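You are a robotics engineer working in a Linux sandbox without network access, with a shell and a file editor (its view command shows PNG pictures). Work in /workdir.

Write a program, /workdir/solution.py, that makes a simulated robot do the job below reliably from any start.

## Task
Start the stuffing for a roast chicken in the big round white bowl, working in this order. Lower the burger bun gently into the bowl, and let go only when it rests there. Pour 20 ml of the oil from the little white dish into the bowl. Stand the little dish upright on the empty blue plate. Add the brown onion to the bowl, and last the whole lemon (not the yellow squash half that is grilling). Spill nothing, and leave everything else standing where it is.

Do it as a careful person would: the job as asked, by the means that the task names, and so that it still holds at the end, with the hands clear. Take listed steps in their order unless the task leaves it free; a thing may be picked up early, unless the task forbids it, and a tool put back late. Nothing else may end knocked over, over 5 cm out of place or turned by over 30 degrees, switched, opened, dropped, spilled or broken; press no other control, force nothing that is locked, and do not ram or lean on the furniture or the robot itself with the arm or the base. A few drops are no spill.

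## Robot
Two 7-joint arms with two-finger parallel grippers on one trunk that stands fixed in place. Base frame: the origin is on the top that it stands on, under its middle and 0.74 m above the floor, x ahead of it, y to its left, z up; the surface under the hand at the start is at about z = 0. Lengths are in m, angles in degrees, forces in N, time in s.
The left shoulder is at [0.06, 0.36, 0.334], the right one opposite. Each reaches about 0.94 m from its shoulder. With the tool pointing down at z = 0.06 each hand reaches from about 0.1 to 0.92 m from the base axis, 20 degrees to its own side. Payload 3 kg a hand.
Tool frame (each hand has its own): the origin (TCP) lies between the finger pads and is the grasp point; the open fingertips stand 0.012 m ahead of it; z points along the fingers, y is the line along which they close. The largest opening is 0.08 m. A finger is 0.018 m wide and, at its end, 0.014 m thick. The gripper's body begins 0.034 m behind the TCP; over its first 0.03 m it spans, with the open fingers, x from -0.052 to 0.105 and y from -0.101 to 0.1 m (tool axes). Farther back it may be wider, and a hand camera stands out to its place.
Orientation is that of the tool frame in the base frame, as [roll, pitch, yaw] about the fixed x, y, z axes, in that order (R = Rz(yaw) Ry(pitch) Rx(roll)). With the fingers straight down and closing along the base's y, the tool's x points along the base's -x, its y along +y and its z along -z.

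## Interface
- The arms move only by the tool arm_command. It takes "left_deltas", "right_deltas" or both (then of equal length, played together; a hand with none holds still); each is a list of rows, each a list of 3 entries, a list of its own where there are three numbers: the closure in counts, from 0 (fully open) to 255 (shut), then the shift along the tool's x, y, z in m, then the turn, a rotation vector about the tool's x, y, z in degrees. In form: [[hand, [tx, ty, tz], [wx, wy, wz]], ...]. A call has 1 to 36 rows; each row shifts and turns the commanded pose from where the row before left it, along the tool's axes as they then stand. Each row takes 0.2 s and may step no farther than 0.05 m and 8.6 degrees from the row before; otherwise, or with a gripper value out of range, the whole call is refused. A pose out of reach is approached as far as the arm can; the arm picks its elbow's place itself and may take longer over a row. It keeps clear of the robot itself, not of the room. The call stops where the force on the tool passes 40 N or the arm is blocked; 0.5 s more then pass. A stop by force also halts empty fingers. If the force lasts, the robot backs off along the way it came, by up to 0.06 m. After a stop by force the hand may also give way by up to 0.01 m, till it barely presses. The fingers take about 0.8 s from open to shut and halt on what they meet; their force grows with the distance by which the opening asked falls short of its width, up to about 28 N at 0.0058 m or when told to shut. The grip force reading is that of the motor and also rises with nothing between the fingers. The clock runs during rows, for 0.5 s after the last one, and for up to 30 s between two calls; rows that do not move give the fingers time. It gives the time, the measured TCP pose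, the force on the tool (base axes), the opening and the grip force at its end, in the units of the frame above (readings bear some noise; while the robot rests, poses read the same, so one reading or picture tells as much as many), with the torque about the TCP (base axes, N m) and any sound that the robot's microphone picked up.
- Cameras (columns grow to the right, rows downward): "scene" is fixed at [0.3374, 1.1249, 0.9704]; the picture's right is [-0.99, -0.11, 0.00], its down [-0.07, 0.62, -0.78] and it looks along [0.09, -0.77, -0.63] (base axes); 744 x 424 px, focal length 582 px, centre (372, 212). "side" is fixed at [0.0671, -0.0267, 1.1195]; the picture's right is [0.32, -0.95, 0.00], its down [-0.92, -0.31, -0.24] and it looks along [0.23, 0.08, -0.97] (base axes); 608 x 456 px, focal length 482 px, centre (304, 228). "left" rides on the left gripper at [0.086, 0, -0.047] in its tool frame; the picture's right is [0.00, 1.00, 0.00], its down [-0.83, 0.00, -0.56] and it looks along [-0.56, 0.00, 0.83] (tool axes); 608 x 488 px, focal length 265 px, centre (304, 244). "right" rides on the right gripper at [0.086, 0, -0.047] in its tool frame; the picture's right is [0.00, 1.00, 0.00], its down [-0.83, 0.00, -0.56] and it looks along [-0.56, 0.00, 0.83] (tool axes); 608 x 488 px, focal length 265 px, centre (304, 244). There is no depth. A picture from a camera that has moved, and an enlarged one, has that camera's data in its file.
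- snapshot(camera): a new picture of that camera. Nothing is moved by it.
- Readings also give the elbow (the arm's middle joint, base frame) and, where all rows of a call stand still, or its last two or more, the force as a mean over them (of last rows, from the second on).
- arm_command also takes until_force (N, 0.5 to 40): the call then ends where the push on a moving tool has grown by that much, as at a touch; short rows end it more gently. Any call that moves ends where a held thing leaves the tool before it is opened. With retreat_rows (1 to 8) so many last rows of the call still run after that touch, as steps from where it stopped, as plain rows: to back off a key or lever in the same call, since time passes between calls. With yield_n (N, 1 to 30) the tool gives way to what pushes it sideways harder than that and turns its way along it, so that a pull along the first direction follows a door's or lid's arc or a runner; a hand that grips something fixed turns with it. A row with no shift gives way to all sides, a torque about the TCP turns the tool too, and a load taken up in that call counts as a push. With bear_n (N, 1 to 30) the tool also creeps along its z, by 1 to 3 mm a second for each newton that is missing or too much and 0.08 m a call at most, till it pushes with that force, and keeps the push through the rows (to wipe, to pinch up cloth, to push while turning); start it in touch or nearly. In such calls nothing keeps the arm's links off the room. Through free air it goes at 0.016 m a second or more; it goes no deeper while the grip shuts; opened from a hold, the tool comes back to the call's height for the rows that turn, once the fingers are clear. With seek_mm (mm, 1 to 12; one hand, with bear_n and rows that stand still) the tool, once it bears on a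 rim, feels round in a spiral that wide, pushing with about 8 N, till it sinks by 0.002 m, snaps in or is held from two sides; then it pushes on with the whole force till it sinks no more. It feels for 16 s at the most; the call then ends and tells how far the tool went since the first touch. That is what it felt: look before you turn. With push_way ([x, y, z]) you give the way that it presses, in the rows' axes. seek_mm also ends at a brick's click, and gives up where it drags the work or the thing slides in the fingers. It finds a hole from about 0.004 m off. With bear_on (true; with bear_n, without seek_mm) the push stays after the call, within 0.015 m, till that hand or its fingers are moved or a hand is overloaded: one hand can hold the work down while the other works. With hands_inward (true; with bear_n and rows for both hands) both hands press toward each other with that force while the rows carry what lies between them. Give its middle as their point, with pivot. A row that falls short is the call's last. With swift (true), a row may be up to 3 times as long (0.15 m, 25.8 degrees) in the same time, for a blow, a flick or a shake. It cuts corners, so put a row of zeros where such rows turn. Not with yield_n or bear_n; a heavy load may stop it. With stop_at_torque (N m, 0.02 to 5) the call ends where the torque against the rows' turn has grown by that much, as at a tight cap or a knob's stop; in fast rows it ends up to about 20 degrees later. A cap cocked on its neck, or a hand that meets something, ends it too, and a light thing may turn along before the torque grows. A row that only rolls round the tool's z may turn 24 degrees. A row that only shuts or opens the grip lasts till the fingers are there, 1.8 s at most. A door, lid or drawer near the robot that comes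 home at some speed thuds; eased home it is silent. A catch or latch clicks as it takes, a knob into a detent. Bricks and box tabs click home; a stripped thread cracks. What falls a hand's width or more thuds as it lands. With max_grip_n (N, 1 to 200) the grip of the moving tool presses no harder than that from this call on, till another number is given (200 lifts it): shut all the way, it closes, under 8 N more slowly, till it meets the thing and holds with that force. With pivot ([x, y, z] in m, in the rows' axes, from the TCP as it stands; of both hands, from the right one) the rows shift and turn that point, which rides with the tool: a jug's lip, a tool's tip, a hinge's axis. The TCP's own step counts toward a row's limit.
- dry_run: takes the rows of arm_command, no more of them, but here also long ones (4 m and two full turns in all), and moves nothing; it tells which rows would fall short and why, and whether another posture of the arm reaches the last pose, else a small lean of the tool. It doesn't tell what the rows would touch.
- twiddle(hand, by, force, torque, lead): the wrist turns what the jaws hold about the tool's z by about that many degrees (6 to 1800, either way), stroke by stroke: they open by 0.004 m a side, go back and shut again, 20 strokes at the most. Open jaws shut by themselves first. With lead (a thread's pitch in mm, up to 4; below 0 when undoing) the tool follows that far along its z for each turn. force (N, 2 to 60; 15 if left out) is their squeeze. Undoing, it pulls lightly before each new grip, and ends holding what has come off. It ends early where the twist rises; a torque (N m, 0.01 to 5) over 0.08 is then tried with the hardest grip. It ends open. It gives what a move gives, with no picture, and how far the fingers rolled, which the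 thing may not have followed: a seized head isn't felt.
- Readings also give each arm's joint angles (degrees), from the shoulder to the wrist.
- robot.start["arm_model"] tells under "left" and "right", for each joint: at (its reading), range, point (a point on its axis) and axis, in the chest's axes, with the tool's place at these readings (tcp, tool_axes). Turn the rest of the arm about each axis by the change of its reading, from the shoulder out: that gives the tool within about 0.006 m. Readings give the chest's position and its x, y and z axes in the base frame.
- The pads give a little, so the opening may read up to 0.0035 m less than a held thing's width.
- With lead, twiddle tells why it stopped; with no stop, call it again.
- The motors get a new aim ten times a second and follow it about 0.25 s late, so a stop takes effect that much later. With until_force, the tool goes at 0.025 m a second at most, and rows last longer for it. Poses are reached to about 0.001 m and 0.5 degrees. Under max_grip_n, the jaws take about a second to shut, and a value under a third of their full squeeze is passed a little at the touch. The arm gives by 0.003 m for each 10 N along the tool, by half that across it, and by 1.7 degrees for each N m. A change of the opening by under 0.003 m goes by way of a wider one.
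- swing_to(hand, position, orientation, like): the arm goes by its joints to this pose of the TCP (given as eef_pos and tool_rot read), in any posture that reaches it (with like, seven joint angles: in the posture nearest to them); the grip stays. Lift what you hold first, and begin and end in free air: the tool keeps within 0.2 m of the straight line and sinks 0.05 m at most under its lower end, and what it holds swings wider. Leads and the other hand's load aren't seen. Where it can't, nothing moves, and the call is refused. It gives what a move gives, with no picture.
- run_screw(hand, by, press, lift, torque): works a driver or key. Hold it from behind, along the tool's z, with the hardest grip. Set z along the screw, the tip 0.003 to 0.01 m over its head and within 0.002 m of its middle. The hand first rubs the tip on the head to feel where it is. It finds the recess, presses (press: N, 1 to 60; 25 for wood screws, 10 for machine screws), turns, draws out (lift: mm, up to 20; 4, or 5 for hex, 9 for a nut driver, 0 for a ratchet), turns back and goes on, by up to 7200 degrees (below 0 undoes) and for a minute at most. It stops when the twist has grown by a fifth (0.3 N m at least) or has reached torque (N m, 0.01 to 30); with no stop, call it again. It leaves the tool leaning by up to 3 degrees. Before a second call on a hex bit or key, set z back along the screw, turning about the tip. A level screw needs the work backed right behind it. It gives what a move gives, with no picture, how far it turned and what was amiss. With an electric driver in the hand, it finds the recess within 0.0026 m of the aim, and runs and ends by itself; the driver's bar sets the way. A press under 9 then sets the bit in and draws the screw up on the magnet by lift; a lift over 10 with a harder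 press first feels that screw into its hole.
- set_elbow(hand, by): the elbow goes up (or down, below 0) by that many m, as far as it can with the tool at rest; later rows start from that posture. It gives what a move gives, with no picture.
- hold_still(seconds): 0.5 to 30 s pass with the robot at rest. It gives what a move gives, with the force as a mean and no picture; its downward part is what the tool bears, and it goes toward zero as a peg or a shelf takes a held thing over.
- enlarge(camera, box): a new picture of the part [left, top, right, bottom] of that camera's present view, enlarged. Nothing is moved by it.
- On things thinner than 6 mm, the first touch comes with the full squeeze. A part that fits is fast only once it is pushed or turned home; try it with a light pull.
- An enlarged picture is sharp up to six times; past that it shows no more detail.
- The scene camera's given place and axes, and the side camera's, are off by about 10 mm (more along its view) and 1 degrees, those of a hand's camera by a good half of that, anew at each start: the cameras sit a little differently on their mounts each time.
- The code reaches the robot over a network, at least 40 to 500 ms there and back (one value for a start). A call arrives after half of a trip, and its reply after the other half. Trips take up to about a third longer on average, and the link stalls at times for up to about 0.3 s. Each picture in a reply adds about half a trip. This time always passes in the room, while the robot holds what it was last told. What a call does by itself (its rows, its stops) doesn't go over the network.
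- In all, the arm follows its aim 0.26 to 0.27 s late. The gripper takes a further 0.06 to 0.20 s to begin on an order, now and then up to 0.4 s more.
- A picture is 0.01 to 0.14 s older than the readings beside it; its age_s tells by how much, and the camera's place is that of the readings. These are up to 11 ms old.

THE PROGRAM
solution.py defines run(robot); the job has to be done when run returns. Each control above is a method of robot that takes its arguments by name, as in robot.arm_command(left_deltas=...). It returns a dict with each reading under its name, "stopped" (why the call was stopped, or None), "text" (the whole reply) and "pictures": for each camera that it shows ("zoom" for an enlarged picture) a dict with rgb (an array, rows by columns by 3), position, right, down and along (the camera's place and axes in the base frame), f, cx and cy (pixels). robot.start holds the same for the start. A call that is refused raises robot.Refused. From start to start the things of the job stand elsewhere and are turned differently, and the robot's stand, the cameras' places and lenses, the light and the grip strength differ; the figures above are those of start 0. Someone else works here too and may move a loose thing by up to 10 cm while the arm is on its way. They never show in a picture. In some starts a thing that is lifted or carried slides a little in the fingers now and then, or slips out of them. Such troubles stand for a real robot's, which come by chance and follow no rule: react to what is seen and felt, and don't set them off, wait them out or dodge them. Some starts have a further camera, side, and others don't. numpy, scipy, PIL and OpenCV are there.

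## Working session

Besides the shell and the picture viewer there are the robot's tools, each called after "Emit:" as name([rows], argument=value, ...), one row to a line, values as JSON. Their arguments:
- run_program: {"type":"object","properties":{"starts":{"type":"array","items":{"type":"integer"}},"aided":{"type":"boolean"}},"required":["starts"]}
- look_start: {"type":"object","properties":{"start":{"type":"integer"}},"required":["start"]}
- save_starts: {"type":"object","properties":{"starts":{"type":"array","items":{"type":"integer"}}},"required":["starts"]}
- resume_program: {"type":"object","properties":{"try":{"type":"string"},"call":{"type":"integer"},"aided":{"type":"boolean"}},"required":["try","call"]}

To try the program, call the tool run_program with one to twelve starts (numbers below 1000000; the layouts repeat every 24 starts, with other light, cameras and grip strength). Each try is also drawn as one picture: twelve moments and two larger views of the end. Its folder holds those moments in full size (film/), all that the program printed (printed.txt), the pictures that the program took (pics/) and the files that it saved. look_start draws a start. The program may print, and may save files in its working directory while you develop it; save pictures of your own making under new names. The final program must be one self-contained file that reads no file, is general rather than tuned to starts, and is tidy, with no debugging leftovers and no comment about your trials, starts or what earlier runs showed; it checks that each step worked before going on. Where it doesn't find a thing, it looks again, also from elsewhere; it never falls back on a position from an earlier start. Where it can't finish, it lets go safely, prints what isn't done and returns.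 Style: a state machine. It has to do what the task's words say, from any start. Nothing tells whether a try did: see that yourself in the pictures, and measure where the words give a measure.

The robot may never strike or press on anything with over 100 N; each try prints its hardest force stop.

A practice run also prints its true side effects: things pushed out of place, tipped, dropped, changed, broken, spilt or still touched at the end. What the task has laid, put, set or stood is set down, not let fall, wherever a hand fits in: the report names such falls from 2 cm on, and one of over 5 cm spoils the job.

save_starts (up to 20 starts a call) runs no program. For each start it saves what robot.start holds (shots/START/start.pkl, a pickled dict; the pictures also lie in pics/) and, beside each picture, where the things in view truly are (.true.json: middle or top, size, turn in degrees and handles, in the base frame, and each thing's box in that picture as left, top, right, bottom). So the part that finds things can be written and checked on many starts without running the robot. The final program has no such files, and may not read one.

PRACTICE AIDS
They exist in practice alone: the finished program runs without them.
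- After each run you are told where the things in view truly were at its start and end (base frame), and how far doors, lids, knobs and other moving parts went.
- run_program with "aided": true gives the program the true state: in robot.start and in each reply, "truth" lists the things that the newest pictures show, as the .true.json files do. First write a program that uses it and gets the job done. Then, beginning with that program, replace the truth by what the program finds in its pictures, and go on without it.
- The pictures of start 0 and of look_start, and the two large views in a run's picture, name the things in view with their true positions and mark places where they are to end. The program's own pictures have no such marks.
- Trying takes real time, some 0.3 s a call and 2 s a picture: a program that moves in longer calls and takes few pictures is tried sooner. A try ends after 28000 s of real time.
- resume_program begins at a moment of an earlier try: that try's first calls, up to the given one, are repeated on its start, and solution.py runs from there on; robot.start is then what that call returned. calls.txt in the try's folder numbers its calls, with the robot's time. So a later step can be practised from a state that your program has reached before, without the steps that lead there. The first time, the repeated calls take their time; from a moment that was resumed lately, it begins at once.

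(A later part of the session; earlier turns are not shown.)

```bash
cd /workdir && ls -la . dev dev/src && cat dev/src/a_head.py dev/src/b_geom.py dev/src/c_shapes.py
```

```text
.:
total 40
drwxr-xr-x  7 agent agent 4096 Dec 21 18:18 .
drwxr-xr-x 22 root  root  4096 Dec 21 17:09 ..
drwxr-xr-x  3 agent agent 4096 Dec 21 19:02 dev
drwxr-xr-x  2 agent agent 4096 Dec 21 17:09 pics
drwxr-xr-x 31 agent agent 4096 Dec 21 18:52 runs
drwxr-xr-x 26 agent agent 4096 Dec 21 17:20 shots
-rw-r--r--  1 agent agent 8097 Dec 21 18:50 solution.py
drwxr-xr-x  3 agent agent 4096 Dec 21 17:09 start0

dev:
total 128592
drwxr-xr-x 3 agent agent    4096 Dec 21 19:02 .
drwxr-xr-x 7 agent agent    4096 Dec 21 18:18 ..
-rw-r--r-- 1 agent agent    3317 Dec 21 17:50 base.py
-rw-r--r-- 1 agent agent    2424 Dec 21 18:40 common.py
-rw-r--r-- 1 agent agent   51596 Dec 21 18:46 det.pkl
-rw-r--r-- 1 agent agent    1394 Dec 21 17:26 kin.py
-rw-r--r-- 1 agent agent    2123 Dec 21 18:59 lib.py
-rw-r--r-- 1 agent agent    2270 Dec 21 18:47 mount.pkl
-rw-r--r-- 1 agent agent     951 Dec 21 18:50 probe_survey.py
-rw-r--r-- 1 agent agent 5495086 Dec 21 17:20 sheet_scene0.png
-rw-r--r-- 1 agent agent 5381530 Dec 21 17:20 sheet_scene1.png
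-rw-r--r-- 1 agent agent 4295402 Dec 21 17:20 sheet_side0.png
-rw-r--r-- 1 agent agent 4319673 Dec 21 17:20 sheet_side1.png
drwxr-xr-x 2 agent agent    4096 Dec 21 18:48 src
-rw-r--r-- 1 agent agent     727 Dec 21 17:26 t1.py
-rw-r--r-- 1 agent agent    1384 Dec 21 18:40 t2.py
-rw-r--r-- 1 agent agent    1011 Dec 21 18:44 t3.py
-rw-r--r-- 1 agent agent    1708 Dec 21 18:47 t4.py
-rw-r--r-- 1 agent agent    1310 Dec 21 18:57 t5.py
-rw-r--r-- 1 agent agent     594 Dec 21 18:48 t6.py
-rw-r--r-- 1 agent agent     749 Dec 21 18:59 t7.py
-rw-r--r-- 1 agent agent     240 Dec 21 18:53 t8.py
-rw-r--r-- 1 agent agent     529 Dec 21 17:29 tile.py
-rw-r--r-- 1 agent agent  747425 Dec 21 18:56 v.png
-rw-r--r-- 1 agent agent  157331 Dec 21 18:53 v1.png
-rw-r--r-- 1 agent agent 7406930 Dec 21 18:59 world_25.pkl
-rw-r--r-- 1 agent agent 7406930 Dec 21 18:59 world_26.pkl
-rw-r--r-- 1 agent agent 7406930 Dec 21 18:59 world_28.pkl
-rw-r--r-- 1 agent agent 7406930 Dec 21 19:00 world_31.pkl
-rw-r--r-- 1 agent agent 7406930 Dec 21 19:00 world_32.pkl
-rw-r--r-- 1 agent agent 7406930 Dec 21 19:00 world_33.pkl
-rw-r--r-- 1 agent agent 7406930 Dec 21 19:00 world_36.pkl
-rw-r--r-- 1 agent agent 7406930 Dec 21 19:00 world_37.pkl
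-rw-r--r-- 1 agent agent 7406930 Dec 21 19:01 world_40.pkl
-rw-r--r-- 1 agent agent 7406930 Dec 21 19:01 world_41.pkl
-rw-r--r-- 1 agent agent 7406930 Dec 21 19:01 world_49.pkl
-rw-r--r-- 1 agent agent 7406930 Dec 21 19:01 world_55.pkl
-rw-r--r-- 1 agent agent 7406930 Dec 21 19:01 world_57.pkl
-rw-r--r-- 1 agent agent 7406930 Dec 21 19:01 world_63.pkl
-rw-r--r-- 1 agent agent 7406930 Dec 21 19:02 world_65.pkl

dev/src:
total 44
drwxr-xr-x 2 agent agent  4096 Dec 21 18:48 .
drwxr-xr-x 3 agent agent  4096 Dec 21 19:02 ..
-rw-r--r-- 1 agent agent   534 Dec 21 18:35 a_head.py
-rw-r--r-- 1 agent agent  6612 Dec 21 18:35 b_geom.py
-rw-r--r-- 1 agent agent  3144 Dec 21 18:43 c_shapes.py
-rw-r--r-- 1 agent agent 11979 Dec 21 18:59 d_vision.py
-rw-r--r-- 1 agent agent  3278 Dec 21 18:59 e_mount.py
-rw-r--r-- 1 agent agent  2749 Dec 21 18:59 f_room.py
"""Start the stuffing: bun into the bowl, 20 ml of oil, dish onto the plate, then onion and lemon.

A pose is [x, y, z, yaw, pitch, roll] of the tool; with all three angles zero the fingers point
straight down and close along the base's y. Lengths are in m, angles in degrees.
"""
import cv2
import numpy as np
from scipy import ndimage
from scipy.optimize import least_squares
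from scipy.spatial.transform import Rotation

HANDS = ("left", "right")
UP = np.array([0.0, 0.0, 1.0])
DOWNWARD = np.diag([-1.0, 1.0, -1.0])
WIDEST = 0.08


# ---------------------------------------------------------------- geometry

def heading(degrees):
    """Level unit vector(s) at these angles from the base's x."""
    angle = np.radians(degrees)
    return np.stack([np.cos(angle), np.sin(angle), np.zeros_like(angle)], -1)


def bearing(vector):
    return np.degrees(np.arctan2(vector[..., 1], vector[..., 0]))


def wrap(degrees):
    return (degrees + 180.0) % 360.0 - 180.0


def length(vector):
    return np.linalg.norm(vector, axis=-1)


def apart(a, b):
    """Distance seen from above."""
    return length(np.asarray(a)[..., :2] - np.asarray(b)[..., :2])


def axes(pose):
    """The tool's axes, as the columns of a matrix, for one pose or many."""
    angles = np.reshape(pose[..., 3:], (-1, 3))
    turn = Rotation.from_euler("ZYX", angles, degrees=True).as_matrix()
    return (turn @ DOWNWARD).reshape(pose.shape[:-1] + (3, 3))


def leaning(point, toward, lean, side):
    """Pose that leans from straight down toward a bearing, one finger above the other."""
    return np.r_[point, toward - 90.0 * side, 0.0, lean * side]


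def shifted(pose, by):
    return np.r_[pose[:3] + by, pose[3:]]


def at_height(pose, z):
    return np.r_[pose[:2], z, pose[3:]]


def backed(pose, by):
    return shifted(pose, -by * axes(pose)[:, 2])


class Arm:
    """One arm: its kinematics, its latest readings and what it was last told."""

    def __init__(self, start, name):
        model, chest = start["arm_model"][name], np.array(start["chest position"])
        self.name = name
        self.rest = np.radians(model["at"])
        self.low, self.high = np.radians(model["range"]).T
        self.pivots = np.array(model["point"]) + chest
        self.hinges = np.array(model["axis"]) / length(np.array(model["axis"]))[:, None]
        self.rest_tcp = np.array(model["tcp"]) + chest
        self.rest_axes = np.array(model["tool_axes"]).T
        self.shoulder = self.pivots[0]
        self.inward = -np.sign(self.shoulder[1])
        self.opening = WIDEST
        self.read(start)
        self.aim = self.pose

    def read(self, reply):
        turn = Rotation.from_euler("xyz", reply[self.name + "_tool_rot"], degrees=True)
        angles = Rotation.from_matrix(turn.as_matrix() @ DOWNWARD).as_euler("ZYX", degrees=True)
        self.pose = self.unwound(np.r_[reply[self.name + "_eef_pos"], angles])
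        self.joints = np.radians(reply[self.name + "_joint angles"])
        self.gap = reply[self.name + "_finger_gap"]

    def unwound(self, pose):
        """The same pose(s), with the yaw counted within the turn that the wrist can make."""
        pose = np.array(pose, float)
        middle = bearing(pose[..., :3] - self.shoulder) + 45.0 * self.inward
        pose[..., 3] = middle + wrap(pose[..., 3] - middle)
        return pose

    def around(self, swing, radius, z, twist=0.0, pitch=0.0):
        """Pose given about the shoulder; swing and twist count toward the other arm."""
        point = self.shoulder + radius * heading(swing * self.inward)
        return np.r_[point[:2], z, (swing + twist) * self.inward, pitch, 0.0]

    def between(self, a, b, shares):
        """Poses on the way from a to b, which curves round the shoulder as the arm does."""
        a, b, shares = a[..., None, :], b[..., None, :], np.asarray(shares)[:, None]
        way = a + shares * (b - a)
        from_a, from_b = a[..., :3] - self.shoulder, b[..., :3] - self.shoulder
        swing = bearing(from_a) + shares[:, 0] * (bearing(from_b) - bearing(from_a))
        radius = length(from_a[..., :2]) + shares[:, 0] * (length(from_b[..., :2]) - length(from_a[..., :2]))
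        way[..., :2] = (self.shoulder + radius[..., None] * heading(swing))[..., :2]
        return way

    def forward(self, joints):
        """TCP, tool axes, joint points and joint axes for each row of joint angles."""
        turn, shift = np.tile(np.eye(3), (len(joints), 1, 1)), np.zeros((len(joints), 3))
        points, hinges = [], []
        for k, (pivot, hinge) in enumerate(zip(self.pivots, self.hinges)):
            points.append(turn @ pivot + shift)
            hinges.append(turn @ hinge)
            turn = turn @ Rotation.from_rotvec(np.outer(joints[:, k] - self.rest[k], hinge)).as_matrix()
            shift = points[-1] - turn @ pivot
        return turn @ self.rest_tcp + shift, turn @ self.rest_axes, np.stack(points, 1), np.stack(hinges, 1)

    def follow(self, joints, poses, rounds=4):
        """Joint angles that reach the poses from the given ones, and by how much they miss."""
        wanted = axes(poses)
        middle, half = (self.low + self.high) / 2, (self.high - self.low) / 2
        for k in range(rounds + 1):
            tcp, tool, points, hinges = self.forward(joints)
            twist = Rotation.from_matrix(wanted @ tool.transpose(0, 2, 1)).as_rotvec()
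            error = np.concatenate([poses[:, :3] - tcp, 0.3 * twist], 1)
            if k == rounds:
                return joints, length(error), points
            effect = np.concatenate([np.cross(hinges, tcp[:, None] - points), 0.3 * hinges], 2)
            ease = -0.1 * ((joints - middle) / half) ** 5 * (k < rounds - 2)
            left = error - np.einsum("nji,nj->ni", effect, ease)
            gain = np.linalg.solve(effect.transpose(0, 2, 1) @ effect + 2e-4 * np.eye(6), left[..., None])
            step = ease + (effect @ gain)[..., 0]
            step *= np.minimum(1.0, 0.35 / (np.abs(step).max(1, keepdims=True) + 1e-9))
            joints = np.clip(joints + step, self.low, self.high)

    def rows(self, start, poses, opening, stride, twist, eased=False):
        """Rows for arm_command that lead from start through the poses."""
        closure = int(round(255 * (1 - np.clip(opening / WIDEST, 0, 1))))
        way = start[None]
        for pose in poses:
            fine = self.between(way[-1], pose, np.linspace(0, 1, 21))
            turns = Rotation.from_matrix(axes(fine))
            need = 20 * max(length(np.diff(fine[:, :3], axis=0)).max() / stride,
                            np.degrees((turns[:-1].inv() * turns[1:]).magnitude()).max() / twist)
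            speeds = np.ones(int(need) + 1)
            if eased:
                speeds = np.r_[0.2, 0.5, 0.8, speeds[3:], 0.8, 0.5, 0.2]
            way = np.r_[way, self.between(way[-1], pose, np.cumsum(speeds) / speeds.sum())]
        turns = Rotation.from_matrix(axes(way))
        shifts = turns[:-1].inv().apply(np.diff(way[:, :3], axis=0))
        twists = (turns[:-1].inv() * turns[1:]).as_rotvec(degrees=True)
        return [[closure, s.tolist(), t.tolist()] for s, t in zip(shifts, twists)]


# ---------------------------------------------------------------- the things

class Shape:
    """A solid of revolution, from its outline as (radius, height) in mm."""

    SPAN, GRAIN = 0.2, 0.001

    def __init__(self, outline, lying=False):
        self.outline = np.array(outline) / 1000.0
        self.lying = lying
        self.radius = self.outline[:, 0].max()
        self.seat = self.radius if lying else -self.outline[:, 1].min()
        grid = np.stack(np.meshgrid(np.arange(0, self.SPAN, self.GRAIN),
                                    np.arange(-self.SPAN, self.SPAN, self.GRAIN), indexing="ij"), -1)
        self.table, inside = np.full(grid.shape[:2], np.inf), np.zeros(grid.shape[:2], bool)
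        for a, b in zip(self.outline[:-1], self.outline[1:]):
            share = np.clip((grid - a) @ (b - a) / ((b - a) @ (b - a)), 0, 1)
            self.table = np.minimum(self.table, length(grid - a - share[..., None] * (b - a)))
            if a[1] != b[1]:
                crossing = a[0] + (grid[..., 1] - a[1]) * (b[0] - a[0]) / (b[1] - a[1])
                inside ^= ((a[1] > grid[..., 1]) != (b[1] > grid[..., 1])) & (grid[..., 0] < crossing)
        self.table[inside] *= -1

    def distance(self, offsets, axis):
        """Signed distance from the surface, for points given from the shape's origin."""
        height = (offsets * axis).sum(-1)
        radius = np.sqrt(np.maximum((offsets * offsets).sum(-1) - height ** 2, 0))
        cells = np.stack([radius, height + self.SPAN]) / self.GRAIN
        return ndimage.map_coordinates(self.table, cells, order=1, mode="nearest")


SHAPES = {
    "bun": Shape([(0, -27), (38, -27), (47, -21), (50, -10), (52, 1), (49, 11), (39, 21), (22, 28), (0, 30)]),
    "onion": Shape([(0, -33), (13, -31), (25, -24), (33, -13), (36, 0), (33, 13), (25, 24), (13, 32), (0, 38)]),
    "lemon": Shape([(0, -42), (11, -36), (20, -27), (26, -15), (29, 0), (26, 15), (20, 27), (11, 36), (0, 42)], True),
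    "bowl": Shape([(0, 0), (55, 0), (76, 15), (86, 26), (93, 38), (109, 66), (104, 66), (88, 40), (81, 29),
                   (72, 19), (58, 11), (45, 7), (0, 7)]),
    "dish": Shape([(0, 0), (24, 0), (32, 7), (37, 12), (41, 22), (42, 30), (0, 30)]),
    "plate": Shape([(0, 0), (75, 0), (134, 20), (134, 25), (95, 20), (70, 9), (0, 9)]),
}
HUES = {"bun": (14, 42, 0.36), "onion": (14, 38, 0.42), "lemon": (39, 64, 0.5),
        "plate": (200, 235, 0.38), "dish": (40, 75, 0.19)}       # lowest and highest hue, least saturation
WARMTH = {"bun": 0.35, "onion": 0.25, "lemon": 0.55}              # least red over blue, as a share of white
RIMS = {"bowl": (0.1065, 0.065), "dish": (0.0405, 0.030), "plate": (0.134, 0.024)}     # radius, height
FOODS = ("bun", "onion", "lemon")


class Thing:
    """One of the job's things at a place: the middle of a food, the foot of a vessel."""

    def __init__(self, name, at, axis=UP, quality=1.0):
        self.name, self.shape = name, SHAPES[name]
        self.at, self.axis, self.quality = np.array(at, float), np.array(axis, float), quality

    def distance(self, points):
        return self.shape.distance(points - self.at, self.axis)
```

```bash
cd /workdir && cat dev/src/d_vision.py dev/src/e_mount.py dev/src/f_room.py
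```

```text
# ---------------------------------------------------------------- seeing

class Eye:
    """A hand camera's mount in the tool frame: as it is given, and as it has been found to be."""

    def __init__(self, picture, pose):
        self.given_frame = np.array([picture[key] for key in ("right", "down", "along")]) @ axes(pose)
        self.given_place = (np.array(picture["position"]) - pose[:3]) @ axes(pose)
        self.shift, self.turn = np.zeros(3), np.zeros(3)

    def placed(self, tcp, tool):
        """The camera's position and axes in the base frame."""
        tool = tool @ Rotation.from_rotvec(self.turn).as_matrix()
        return tcp + tool @ (self.given_place + self.shift), self.given_frame @ tool.T


class View:
    """A hand camera's picture, balanced on its own white."""

    def __init__(self, picture, eye, gap):
        self.eye, self.gap = eye, gap
        given = np.array([picture[key] for key in ("right", "down", "along")])
        self.tool = Rotation.from_matrix(given.T @ eye.given_frame).as_matrix()
        self.tcp = np.array(picture["position"]) - self.tool @ eye.given_place
        self.focus, self.middle = picture["f"], np.array([picture["cx"], picture["cy"]]) - 0.5
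        self.rgb = cv2.GaussianBlur(np.asarray(picture["rgb"], np.float32), (0, 0), 0.8)
        most, least = self.rgb.max(2), self.rgb.min(2)
        white = np.median(self.rgb[(least >= 0.7 * most) & (most >= 0.6 * np.percentile(least, 90))], axis=0)
        self.colour = self.rgb / np.maximum(np.nan_to_num(white), 1.0)
        self.hue, self.saturation, self.value = cv2.split(cv2.cvtColor(self.colour, cv2.COLOR_RGB2HSV))
        self.place()

    def place(self):
        """Take over the mount as it is known now, and mark what the fingers hide."""
        self.position, self.frame = self.eye.placed(self.tcp, self.tool)
        self.hidden = np.ones(self.hue.shape, np.uint8)
        self.hidden[3:-25, 3:-3] = 0
        for side in (-1, 1):
            finger = [(x, side * (self.gap / 2 + y), z) for x in (-0.0115, 0.0115)
                      for y, z in ((-0.002, 0.012), (0.015, 0.012), (-0.002, -0.04), (0.034, -0.04))]
            corners = self.pixels(self.tcp + finger @ self.tool.T)
            cv2.fillConvexPoly(self.hidden, cv2.convexHull(corners.astype(np.int32)), 1)

    def pixels(self, points):
        seen = (points - self.position) @ self.frame.T
        return self.middle + self.focus * seen[..., :2] / np.maximum(seen[..., 2:], 1e-3)

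    def rays(self, pixels):
        flat = (pixels - self.middle) / self.focus
        rays = np.concatenate([flat, np.ones_like(flat[..., :1])], -1) @ self.frame
        return rays / length(rays)[..., None]

    def sample(self, image, points, outside=0.0):
        """What the image holds where the points appear."""
        pixels = self.pixels(points)
        return ndimage.map_coordinates(np.asarray(image, np.float32), [pixels[..., 1], pixels[..., 0]],
                                       order=1, cval=outside)

    def shows(self, points):
        return self.sample(self.hidden, points, 1.0) < 0.5

    def mask(self, name):
        """Pixels in that thing's colour."""
        low, high, strength = HUES[name]
        return (self.hue > low) & (self.hue < high) & (self.saturation > strength) & (self.value > 0.2)


def outlines(view, name):
    """For each patch in that food's colour, the rays along its edge."""
    coloured = view.mask(name) & (view.hidden == 0)
    mask = cv2.morphologyEx(coloured.astype(np.uint8), cv2.MORPH_CLOSE, np.ones((5, 5)))
    mask = cv2.morphologyEx(mask, cv2.MORPH_OPEN, np.ones((5, 5)))
    cut = cv2.dilate(view.hidden, np.ones((7, 7)))
    warmth = view.colour[..., 0] - view.colour[..., 2]
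    steps = np.linspace(-3, 4, 15)
    for edge in cv2.findContours(mask, cv2.RETR_EXTERNAL, cv2.CHAIN_APPROX_NONE)[0]:
        patch = cv2.drawContours(np.zeros_like(mask), [edge], 0, 1, cv2.FILLED) > 0
        if patch.sum() < 200 or coloured[patch].mean() < 0.85:
            continue
        if np.median(warmth[patch]) < WARMTH[name] or np.median(view.saturation[patch]) < 0.48:
            continue
        edge = edge[np.linspace(0, len(edge), int(np.clip(len(edge) / 4, 80, 160)), endpoint=False).astype(int), 0]
        along = np.roll(edge, -2, 0) - np.roll(edge, 2, 0)
        outward = along[:, ::-1] * [-1, 1] / (length(along)[:, None] + 1e-6)
        lines = edge[:, None] + steps[:, None] * outward[:, None]
        fall = np.maximum(-np.gradient(ndimage.map_coordinates(warmth, lines.T[::-1], order=1).T, axis=1), 1e-4)
        sharp = edge + outward * (fall ** 3 @ steps / (fall ** 3).sum(1))[:, None]
        sharp = sharp[cut[edge[:, 1], edge[:, 0]] == 0]
        beside = ndimage.map_coordinates(view.value, (edge + 6 * outward).T[::-1], order=0, mode="nearest")
        on_grill = np.mean(beside < 0.35) > 0.6
        if len(sharp) >= 40 and not on_grill:
            yield view.rays(sharp)


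def fit_food(view, name, rays, at, axis):
    """The food whose silhouette runs along most of these rays; its quality is the share found."""
    shape = SHAPES[name]
    steps = np.linspace(-0.045, 0.045, 19)[:, None, None]

    def placed(values):
        return Thing(name, values[:3], heading(bearing(axis) + 1000 * values[3]) if shape.lying else UP)

    def misses(values):
        nearest = rays @ (values[:3] - view.position)
        return placed(values).distance(view.position + (nearest[:, None] + steps) * rays).min(0)

    values = np.r_[at, 0.0] if shape.lying else at
    for scale in (0.005, 0.0015):
        values = least_squares(misses, values, loss="cauchy", f_scale=scale, max_nfev=25).x
    thing = placed(values)
    sight = thing.at - view.position
    close = np.abs(misses(values)) < 0.002 + 0.003 * length(sight)
    side = np.cross(sight, view.frame[0])
    around = np.arctan2(rays[close] @ side * length(sight), rays[close] @ np.cross(sight, side))
    thing.quality = len(set(np.floor(around * 8 / np.pi))) / 16
    return thing


def find_foods(view, name):
    """All patches of a picture that have this food's colour, shape and size."""
    shape, found = SHAPES[name], []
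    for rays in outlines(view, name):
        sight = rays.mean(0) / length(rays.mean(0))
        spread = np.median(length(rays - sight))
        at = view.position + sight * (shape.radius + shape.outline[-1, 1]) / 2 / spread
        if not -0.15 < at[2] < 0.3:
            continue
        axis = UP
        if shape.lying:
            level = view.position + rays * (at[2] - view.position[2]) / rays[:, 2:]
            axis = np.linalg.svd(level - level.mean(0))[2][0]
        thing = fit_food(view, name, rays, at, axis)
        if thing.quality >= 0.55:
            found.append(thing)
    return found


def fit_vessel(view, name, at):
    """The standing vessel whose rim shows near this place; its quality is the share of rim found."""
    radius, height = RIMS[name]
    spokes = heading(np.arange(0.0, 360.0, 4.0))
    grain = max(0.0012, length(at - view.position) / view.focus * 0.8)
    steps = np.linspace(-6, 6, 37) * grain
    centre = np.r_[at[:2], height]
    for _ in range(3):
        points = centre + (radius + steps)[:, None] * spokes[:, None]
        if name == "plate":
            marks = -ndimage.gaussian_filter1d(view.sample(view.saturation, points), 3, order=1) * 3
        else:
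            marks = -ndimage.gaussian_filter1d(view.sample(view.colour[..., 1], points), 3, order=2) * 9
        marks *= np.exp(-(steps / grain / 7) ** 2)
        usable = view.shows(points[:, 18]) & (marks.max(1) > 0.003)
        if usable.sum() < 25:
            return Thing(name, at, quality=0.0)
        out, slopes = steps[marks.argmax(1)][usable], np.c_[spokes[usable, :2], np.ones(usable.sum())]
        fit = least_squares(lambda v: np.r_[slopes @ v - out, v[2]], np.zeros(3), loss="cauchy", f_scale=grain)
        centre[:2] += fit.x[:2]
    close = np.abs(fit.fun[:-1]) < 0.6 * grain + 0.015 * radius
    return Thing(name, np.r_[centre[:2], 0.0], quality=close.sum() / len(spokes))


def coloured_as(view, thing):
    """Whether a vessel shows its own colours: blue, white, or white round oil."""
    radius, height = RIMS[thing.name]
    spokes = heading(np.arange(0.0, 360.0, 10.0))

    def share(mask, size, z):
        points = thing.at + z * UP + size * radius * spokes
        return np.sum((view.sample(mask, points) > 0.5) & view.shows(points)) / max(12, view.shows(points).sum())

    white = (view.saturation < 0.2) & (view.value > 0.55)
    if thing.name == "plate":
        return share(view.mask("plate"), 0.9, height) > 0.6
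    if thing.name == "bowl":
        return share(white, 0.95, height) > 0.6
    oil = view.mask("dish") & (view.colour[..., 0] - view.colour[..., 2] < WARMTH["lemon"])
    return share(white, 1.0, height) > 0.6 and share(oil, 0.35, 0.022) > 0.6


def find_vessels(view, name):
    """All circles of this vessel's size and colours in a picture."""
    radius, height = RIMS[name]
    cell = radius / 16 if name == "dish" else 0.004
    xs, ys = np.arange(0.0, 0.95, cell), np.arange(-0.85, 0.7, cell)
    plane = np.stack(np.meshgrid(xs, ys, [height], indexing="ij"), -1)[:, :, 0]
    blur = max(0.3, 0.4 * cell * view.focus / view.position[2])
    flat = view.sample(cv2.GaussianBlur(view.colour[..., 1], (0, 0), blur), plane)
    dx, dy = np.gradient(flat)
    seen = ndimage.binary_erosion(view.shows(plane), iterations=2)
    grain = (dx + 1j * dy) ** 2 / (dx ** 2 + dy ** 2 + 0.012 ** 2) * seen
    span = np.arange(-int(radius / cell) - 4, int(radius / cell) + 5)
    offsets = span[:, None] + 1j * span
    ring = np.exp(-(np.abs(offsets) - radius / cell) ** 2 / 2)
    ring = ring / ring.sum() * np.exp(2j * np.angle(offsets))
    votes = sum(cv2.filter2D(part(grain), -1, part(ring), borderType=cv2.BORDER_CONSTANT) for part in (np.real, np.imag))
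    peaks = np.argwhere((votes > 0.2) & (votes == ndimage.maximum_filter(votes, 15)))
    found = []
    for i, j in peaks[np.argsort(-votes[tuple(peaks.T)])][:20]:
        guess = Thing(name, [xs[i], ys[j], 0.0])
        if coloured_as(view, guess):
            thing = fit_vessel(view, name, guess.at)
            if thing.quality >= 0.6:
                found.append(thing)
    return found


def find(view, name):
    """Everything in a picture that looks like this thing and is at a height where it can be."""
    found = find_foods(view, name) if name in FOODS else find_vessels(view, name)
    return [thing for thing in found if -0.02 < thing.at[2] < (0.19 if name == "bun" else 0.1)]


def find_again(view, known):
    """The thing where it was, or else near there; None if this picture does not show it."""
    if known.name in FOODS:
        found = [fit_food(view, known.name, rays, known.at, known.axis) for rays in outlines(view, known.name)
                 if length(rays - (known.at - view.position) / length(known.at - view.position)).min()
                 < 0.07 / length(known.at - view.position)]
    else:
        found = [thing for thing in [fit_vessel(view, known.name, known.at)] if coloured_as(view, thing)]
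    found = [thing for thing in found if thing.quality >= 0.55 and length(thing.at - known.at) < 0.02]
    if not found or max(thing.quality for thing in found) < 0.75:
        found += [thing for thing in find(view, known.name) if apart(thing.at, known.at) < 0.15]
    return max(found, key=lambda thing: thing.quality - length(thing.at - known.at), default=None)


def agreed(views, name):
    """The sightings (view, thing) of one thing on which the most pictures agree."""
    sightings = [(view, thing) for view in views for thing in find(view, name)]
    groups = [[(view, thing) for view, thing in sightings if length(thing.at - middle.at) < 0.03]
              for _, middle in sightings]
    groups = [group for group in groups if len({id(view) for view, _ in group}) >= 2]
    return max(groups, key=lambda group: sum(thing.quality for _, thing in group), default=[])


PAD_OUTLINE = np.array([(9, 9.2, -6), (9, 8.8, 9.1), (9, -1.2, 9), (-9, 0.2, -5.9), (-9, 8.6, -5.9),
                        (8, 8.5, -5.7)]) / 1000.0          # two runs of corners, from the finger's face


def shift_by_pads(views):
    """How far a hand camera sits from its given place, told by where the dark finger pads appear."""
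    view = views[-1]
    brightest = np.sqrt(np.max([each.rgb.mean(2) for each in views], axis=0))
    shares, ends = np.linspace(0.1, 0.9, 9)[:, None, None], np.array([0, 1, 3, 4])
    edge = (PAD_OUTLINE[ends] * (1 - shares) + PAD_OUTLINE[ends + 1] * shares).reshape(-1, 3)
    along = np.tile(PAD_OUTLINE[ends + 1] - PAD_OUTLINE[ends], (len(shares), 1))
    points, outward = [], []
    for side in (-1, 1):
        here, ahead = (view.tcp + (local + [0, view.gap / 2, 0]) * [1, side, 1] @ view.tool.T
                       for local in (edge, edge + 0.01 * along))
        tangent = view.pixels(ahead) - view.pixels(here)
        points.append(here)
        outward.append(side * tangent[:, ::-1] * [-1, 1] / length(tangent)[:, None])
    points, outward = np.concatenate(points), np.concatenate(outward)
    best = np.zeros(3)
    for step, count, width in ((0.002, 13, 3.0), (0.0007, 4, 1.5), (0.0002, 4, 1.0)):
        shade = cv2.GaussianBlur(brightest, (0, 0), width)
        grid = best + step * (np.indices((2 * count + 1,) * 3).reshape(3, -1).T - count)
        pixels = view.pixels(points - (grid @ view.tool.T)[:, None])
        outer, inner = (ndimage.map_coordinates(shade, (pixels + way * width * outward).T[::-1], order=1)
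                        for way in (1, -1))
        best = grid[np.argmax((outer - inner).mean(0))]
    return best


def reconcile(sightings, eyes):
    """Places of the things, and turns of these cameras' mounts, that suit all the sightings best."""
    names = list(sightings)
    first = np.array([np.median([thing.at for _, thing in sightings[name]], axis=0) for name in names])
    marks = [(k, view, thing.quality, RIMS[name][1] * UP if name in RIMS else np.zeros(3), thing.at)
             for k, name in enumerate(names) for view, thing in sightings[name]]
    seen = [view.frame @ (at + rim - view.position) for _, view, _, rim, at in marks]
    held = np.array([[0.0, 0.0, 30.0 if name in RIMS else 0.2] for name in names])

    def misses(values):
        moves = values[:first.size].reshape(-1, 3)
        for eye, turn in zip(eyes, values[first.size:].reshape(-1, 3)):
            eye.turn = turn
        errors = [(held * moves).ravel(), 0.1 * values[first.size:]]
        for (k, view, quality, rim, _), was in zip(marks, seen):
            position, frame = view.eye.placed(view.tcp, view.tool)
            now = frame @ (first[k] + moves[k] + rim - position)
            errors.append(quality ** 2 * (now / length(now) - was / length(was)))
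        return np.concatenate(errors)

    best = least_squares(misses, np.zeros(first.size + 3 * len(eyes)), loss="soft_l1", f_scale=0.002, max_nfev=20).x
    misses(best)
    places = first + best[:first.size].reshape(-1, 3)
    surest = {name: max(sightings[name], key=lambda s: s[1].quality - apart(s[0].position, s[1].at))[1] for name in names}
    return {name: Thing(name, at, surest[name].axis) for name, at in zip(names, places)}


# ---------------------------------------------------------------- the room

def bare(view):
    """Pixels of empty table, floor or plate: wide, even patches that are white or bluish."""
    smooth = np.log(cv2.medianBlur(view.colour, 5) + 0.05)
    warmth = cv2.GaussianBlur(smooth[..., 0] + smooth[..., 1] - 2 * smooth[..., 2], (0, 0), 1.2)
    rough = (np.hypot(*np.gradient(smooth[..., 1])) > 0.018) | (np.hypot(*np.gradient(warmth)) > 0.014)
    plain = ~rough & (view.value > 0.25) & (view.saturation < 0.35) | view.mask("plate")
    patches, count = ndimage.label(ndimage.binary_opening(plain & (view.hidden == 0), iterations=2))
    red, green, blue = (ndimage.mean(view.colour[..., k], patches, np.arange(count + 1)) for k in range(3))
    wide = (np.bincount(patches.ravel()) > 1000) & ((green > 0.8) & (red < 1.1 * blue) | (red < 0.92 * blue))
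    wide[0] = False
    return cv2.morphologyEx(wide[patches].astype(np.uint8), cv2.MORPH_CLOSE, np.ones((9, 9)))


class Clutter:
    """Everything else on the table: the space that no picture shows to be empty."""

    CORNER, CELL, CELLS = np.array([0.15, -0.9, 0.025]), 0.01, (80, 165, 30)

    def __init__(self, views, things):
        points = self.CORNER + self.CELL * np.moveaxis(np.indices(self.CELLS), 0, -1)
        seen, empty = np.zeros(self.CELLS, int), np.zeros(self.CELLS, bool)
        for view in views:
            seen += view.shows(points)
            empty |= view.sample(bare(view), points) > 0.99
        for thing in things:
            top = thing.at[2] + thing.shape.outline[:, 1].max()
            size = max(thing.shape.radius, thing.shape.outline[-1, 1])
            empty |= (apart(points, thing.at) < size + 0.022) & (points[..., 2] < top + 0.08)
        parts, _ = ndimage.label(ndimage.binary_opening((seen >= 2) & ~empty, np.ones((2, 2, 2))))
        standing = np.isin(parts, parts[..., :3]) & (parts > 0)
        self.solid = (parts > 0) & (ndimage.distance_transform_edt(~standing) * self.CELL < 0.1)
        self.field = ndimage.distance_transform_edt(~self.solid) * self.CELL

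    def distance(self, points):
        cells = (points - self.CORNER) / self.CELL
        beyond = length(cells - np.clip(cells, 0, np.array(self.CELLS) - 1)) * self.CELL
        return np.hypot(ndimage.map_coordinates(self.field, np.moveaxis(cells, -1, 0), order=1, mode="nearest"), beyond)


class Post:
    """An upright cylinder on the table."""

    def __init__(self, at, radius, top):
        self.at, self.radius, self.top = at, radius, top

    def distance(self, points):
        out, above = apart(points, self.at) - self.radius, points[..., 2] - self.top
        return np.hypot(np.maximum(out, 0), np.maximum(above, 0)) + np.minimum(np.maximum(out, above), 0)
```

```bash
cd /workdir && cat dev/lib.py dev/probe_survey.py dev/t7.py
```

```text
import sys,glob; sys.path.insert(0,'/workdir/dev')
from common import *
load_=load; pic_=pic; save_=save; tile_=tile
exec(''.join(open(f).read() for f in sorted(glob.glob('/workdir/dev/src/*.py'))))
TN={'bun':'burger bun','onion':'onion','lemon':'lemon','bowl':'white vegetable bowl','dish':'white oil dish','plate':'blue meat plate'}
CAM=np.array([[0,1,0],[-0.8259,0,-0.5638],[-0.5638,0,0.8259]])
class FakeArm:
    def __init__(s,c,gap=0.08):
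        F=np.array([c['right'],c['down'],c['along']]); R=F.T@CAM
        s.pose=np.r_[c['position']-R@[0.086,0,-0.047],Rotation.from_matrix(R@DOWNWARD).as_euler('ZYX',degrees=True)]; s.gap=gap
def truth(n):
    s,T=load_(n%24); G={k:np.array(T[v]['centre']) for k,v in TN.items() if v in T}
    for k in ('bowl','dish','plate'):
        if k in G: G[k][2]=0
    G['onion'][2]=.033
    return G,T
np.set_printoptions(precision=4,suppress=True,linewidth=180)
def nominal_eye():
    s,_=load_(0); return Eye(s['pictures']['right'],Arm(s,'right').pose)
def survey_views(d,n=12):
    P=runpics(d)[:n]; V=[]; E={h:nominal_eye() for h in HANDS}
    for h in HANDS:
        Q=[View(p,E[h],.08) for p in P if p['cam']==h]; E[h].shift=shift_by_pads(Q)
        for v in Q: v.place()
        V+=Q
    S={k:agreed(V,k) for k in SHAPES}; S={k:v for k,v in S.items() if v}
    things=reconcile(S,list(E.values()))
    for v in V: v.place()
    return V,E,things,S
def heightmap(C,G=None,T=None):
    H=np.where(C.solid.any(2),(C.solid*np.arange(1,C.CELLS[2]+1)).max(2)*.01+.015,0)
    im=cv2.applyColorMap((H/.32*255).clip(0,255).astype(np.uint8),cv2.COLORMAP_TURBO)[:,:,::-1].copy(); im[H==0]=235
    im=cv2.resize(im,None,fx=4,fy=4,interpolation=cv2.INTER_NEAREST)
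    px=lambda p:(int(((p[1]-C.CORNER[1])/.01+.5)*4),int(((p[0]-C.CORNER[0])/.01+.5)*4))
    for k,g in (G or {}).items(): cv2.circle(im,px(g),int(SHAPES[k].radius*400),(0,0,0),1)
    for k,t in (T or {}).items():
        if 'size' in t and k not in TN.values() and 'foot_top_z' in t: cv2.putText(im,'%d'%(100*t['foot_top_z'][1]),px(t['centre']),0,.4,(255,0,255)); cv2.circle(im,px(t['centre']),2,(255,0,255),-1)
    return im

def run(robot):
    arms={h:Arm(robot.start,h) for h in HANDS}
    def both(t):
        rows={h:arms[h].rows(arms[h].aim,t[h],0.08,0.047,8.0) for h in t}
        n=max(len(r) for r in rows.values())
        for h in rows: rows[h]+= [[0,[0,0,0],[0,0,0]]]*(n-len(rows[h])); arms[h].aim=t[h][-1]
        r=robot.arm_command(**{h+'_deltas':rows[h] for h in rows})
        for a in arms.values(): a.read(r)
        if r['stopped']: print(r['stopped'])
    L,R=arms['left'],arms['right']
    SL=[(15,.58,.46,0,20),(45,.55,.46,0,25),(30,.38,.46,0,30),(-5,.38,.46,0,30),(0,.62,.48,165,0),(28,.66,.46,150,0)]
    SR=[(12,.36,.46,0,30),(-25,.42,.46,0,30),(0,.58,.46,0,20),(35,.58,.46,0,22),(20,.64,.46,140,0),(-14,.6,.5,165,0)]
    for i,(l,r) in enumerate(zip(SL,SR)):
        t={'left':[L.around(*l)],'right':[R.around(*r)]}
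        if i==0: t={h:[at_height(arms[h].aim,.44)]+t[h] for h in t}
        both(t)
        for h in HANDS: robot.snapshot(camera=h)
exec(open('/workdir/dev/lib.py').read())
import time
ims=[]; ER={k:[] for k in SHAPES}
for d in sorted(glob.glob('runs/01[34]_*')):
    n=int(d.split('start')[1]); G,T=truth(n); t=time.time(); V,E,things,S=survey_views(d); t1=time.time()
    C=Clutter(V,things.values())
    c=np.array(T['lemon']['corners']); la=bearing(c[0]-c[2])
    print(n,'%.1f %.1f'%(t1-t,time.time()-t1),' '.join(f"{k}{len(S[k])}{((things[k].at-G[k])*1000).round().astype(int).tolist()}".replace(' ','') for k in things),'lem',round((bearing(things['lemon'].axis)-la+90)%180-90))
    for k in things: ER[k].append((things[k].at-G[k])*1000)
    pickle.dump((things,C),open(f'dev/world_{n}.pkl','wb'))
for k,v in ER.items(): print(k,np.mean(v,0).round(1),np.std(v,0).round(1))
```

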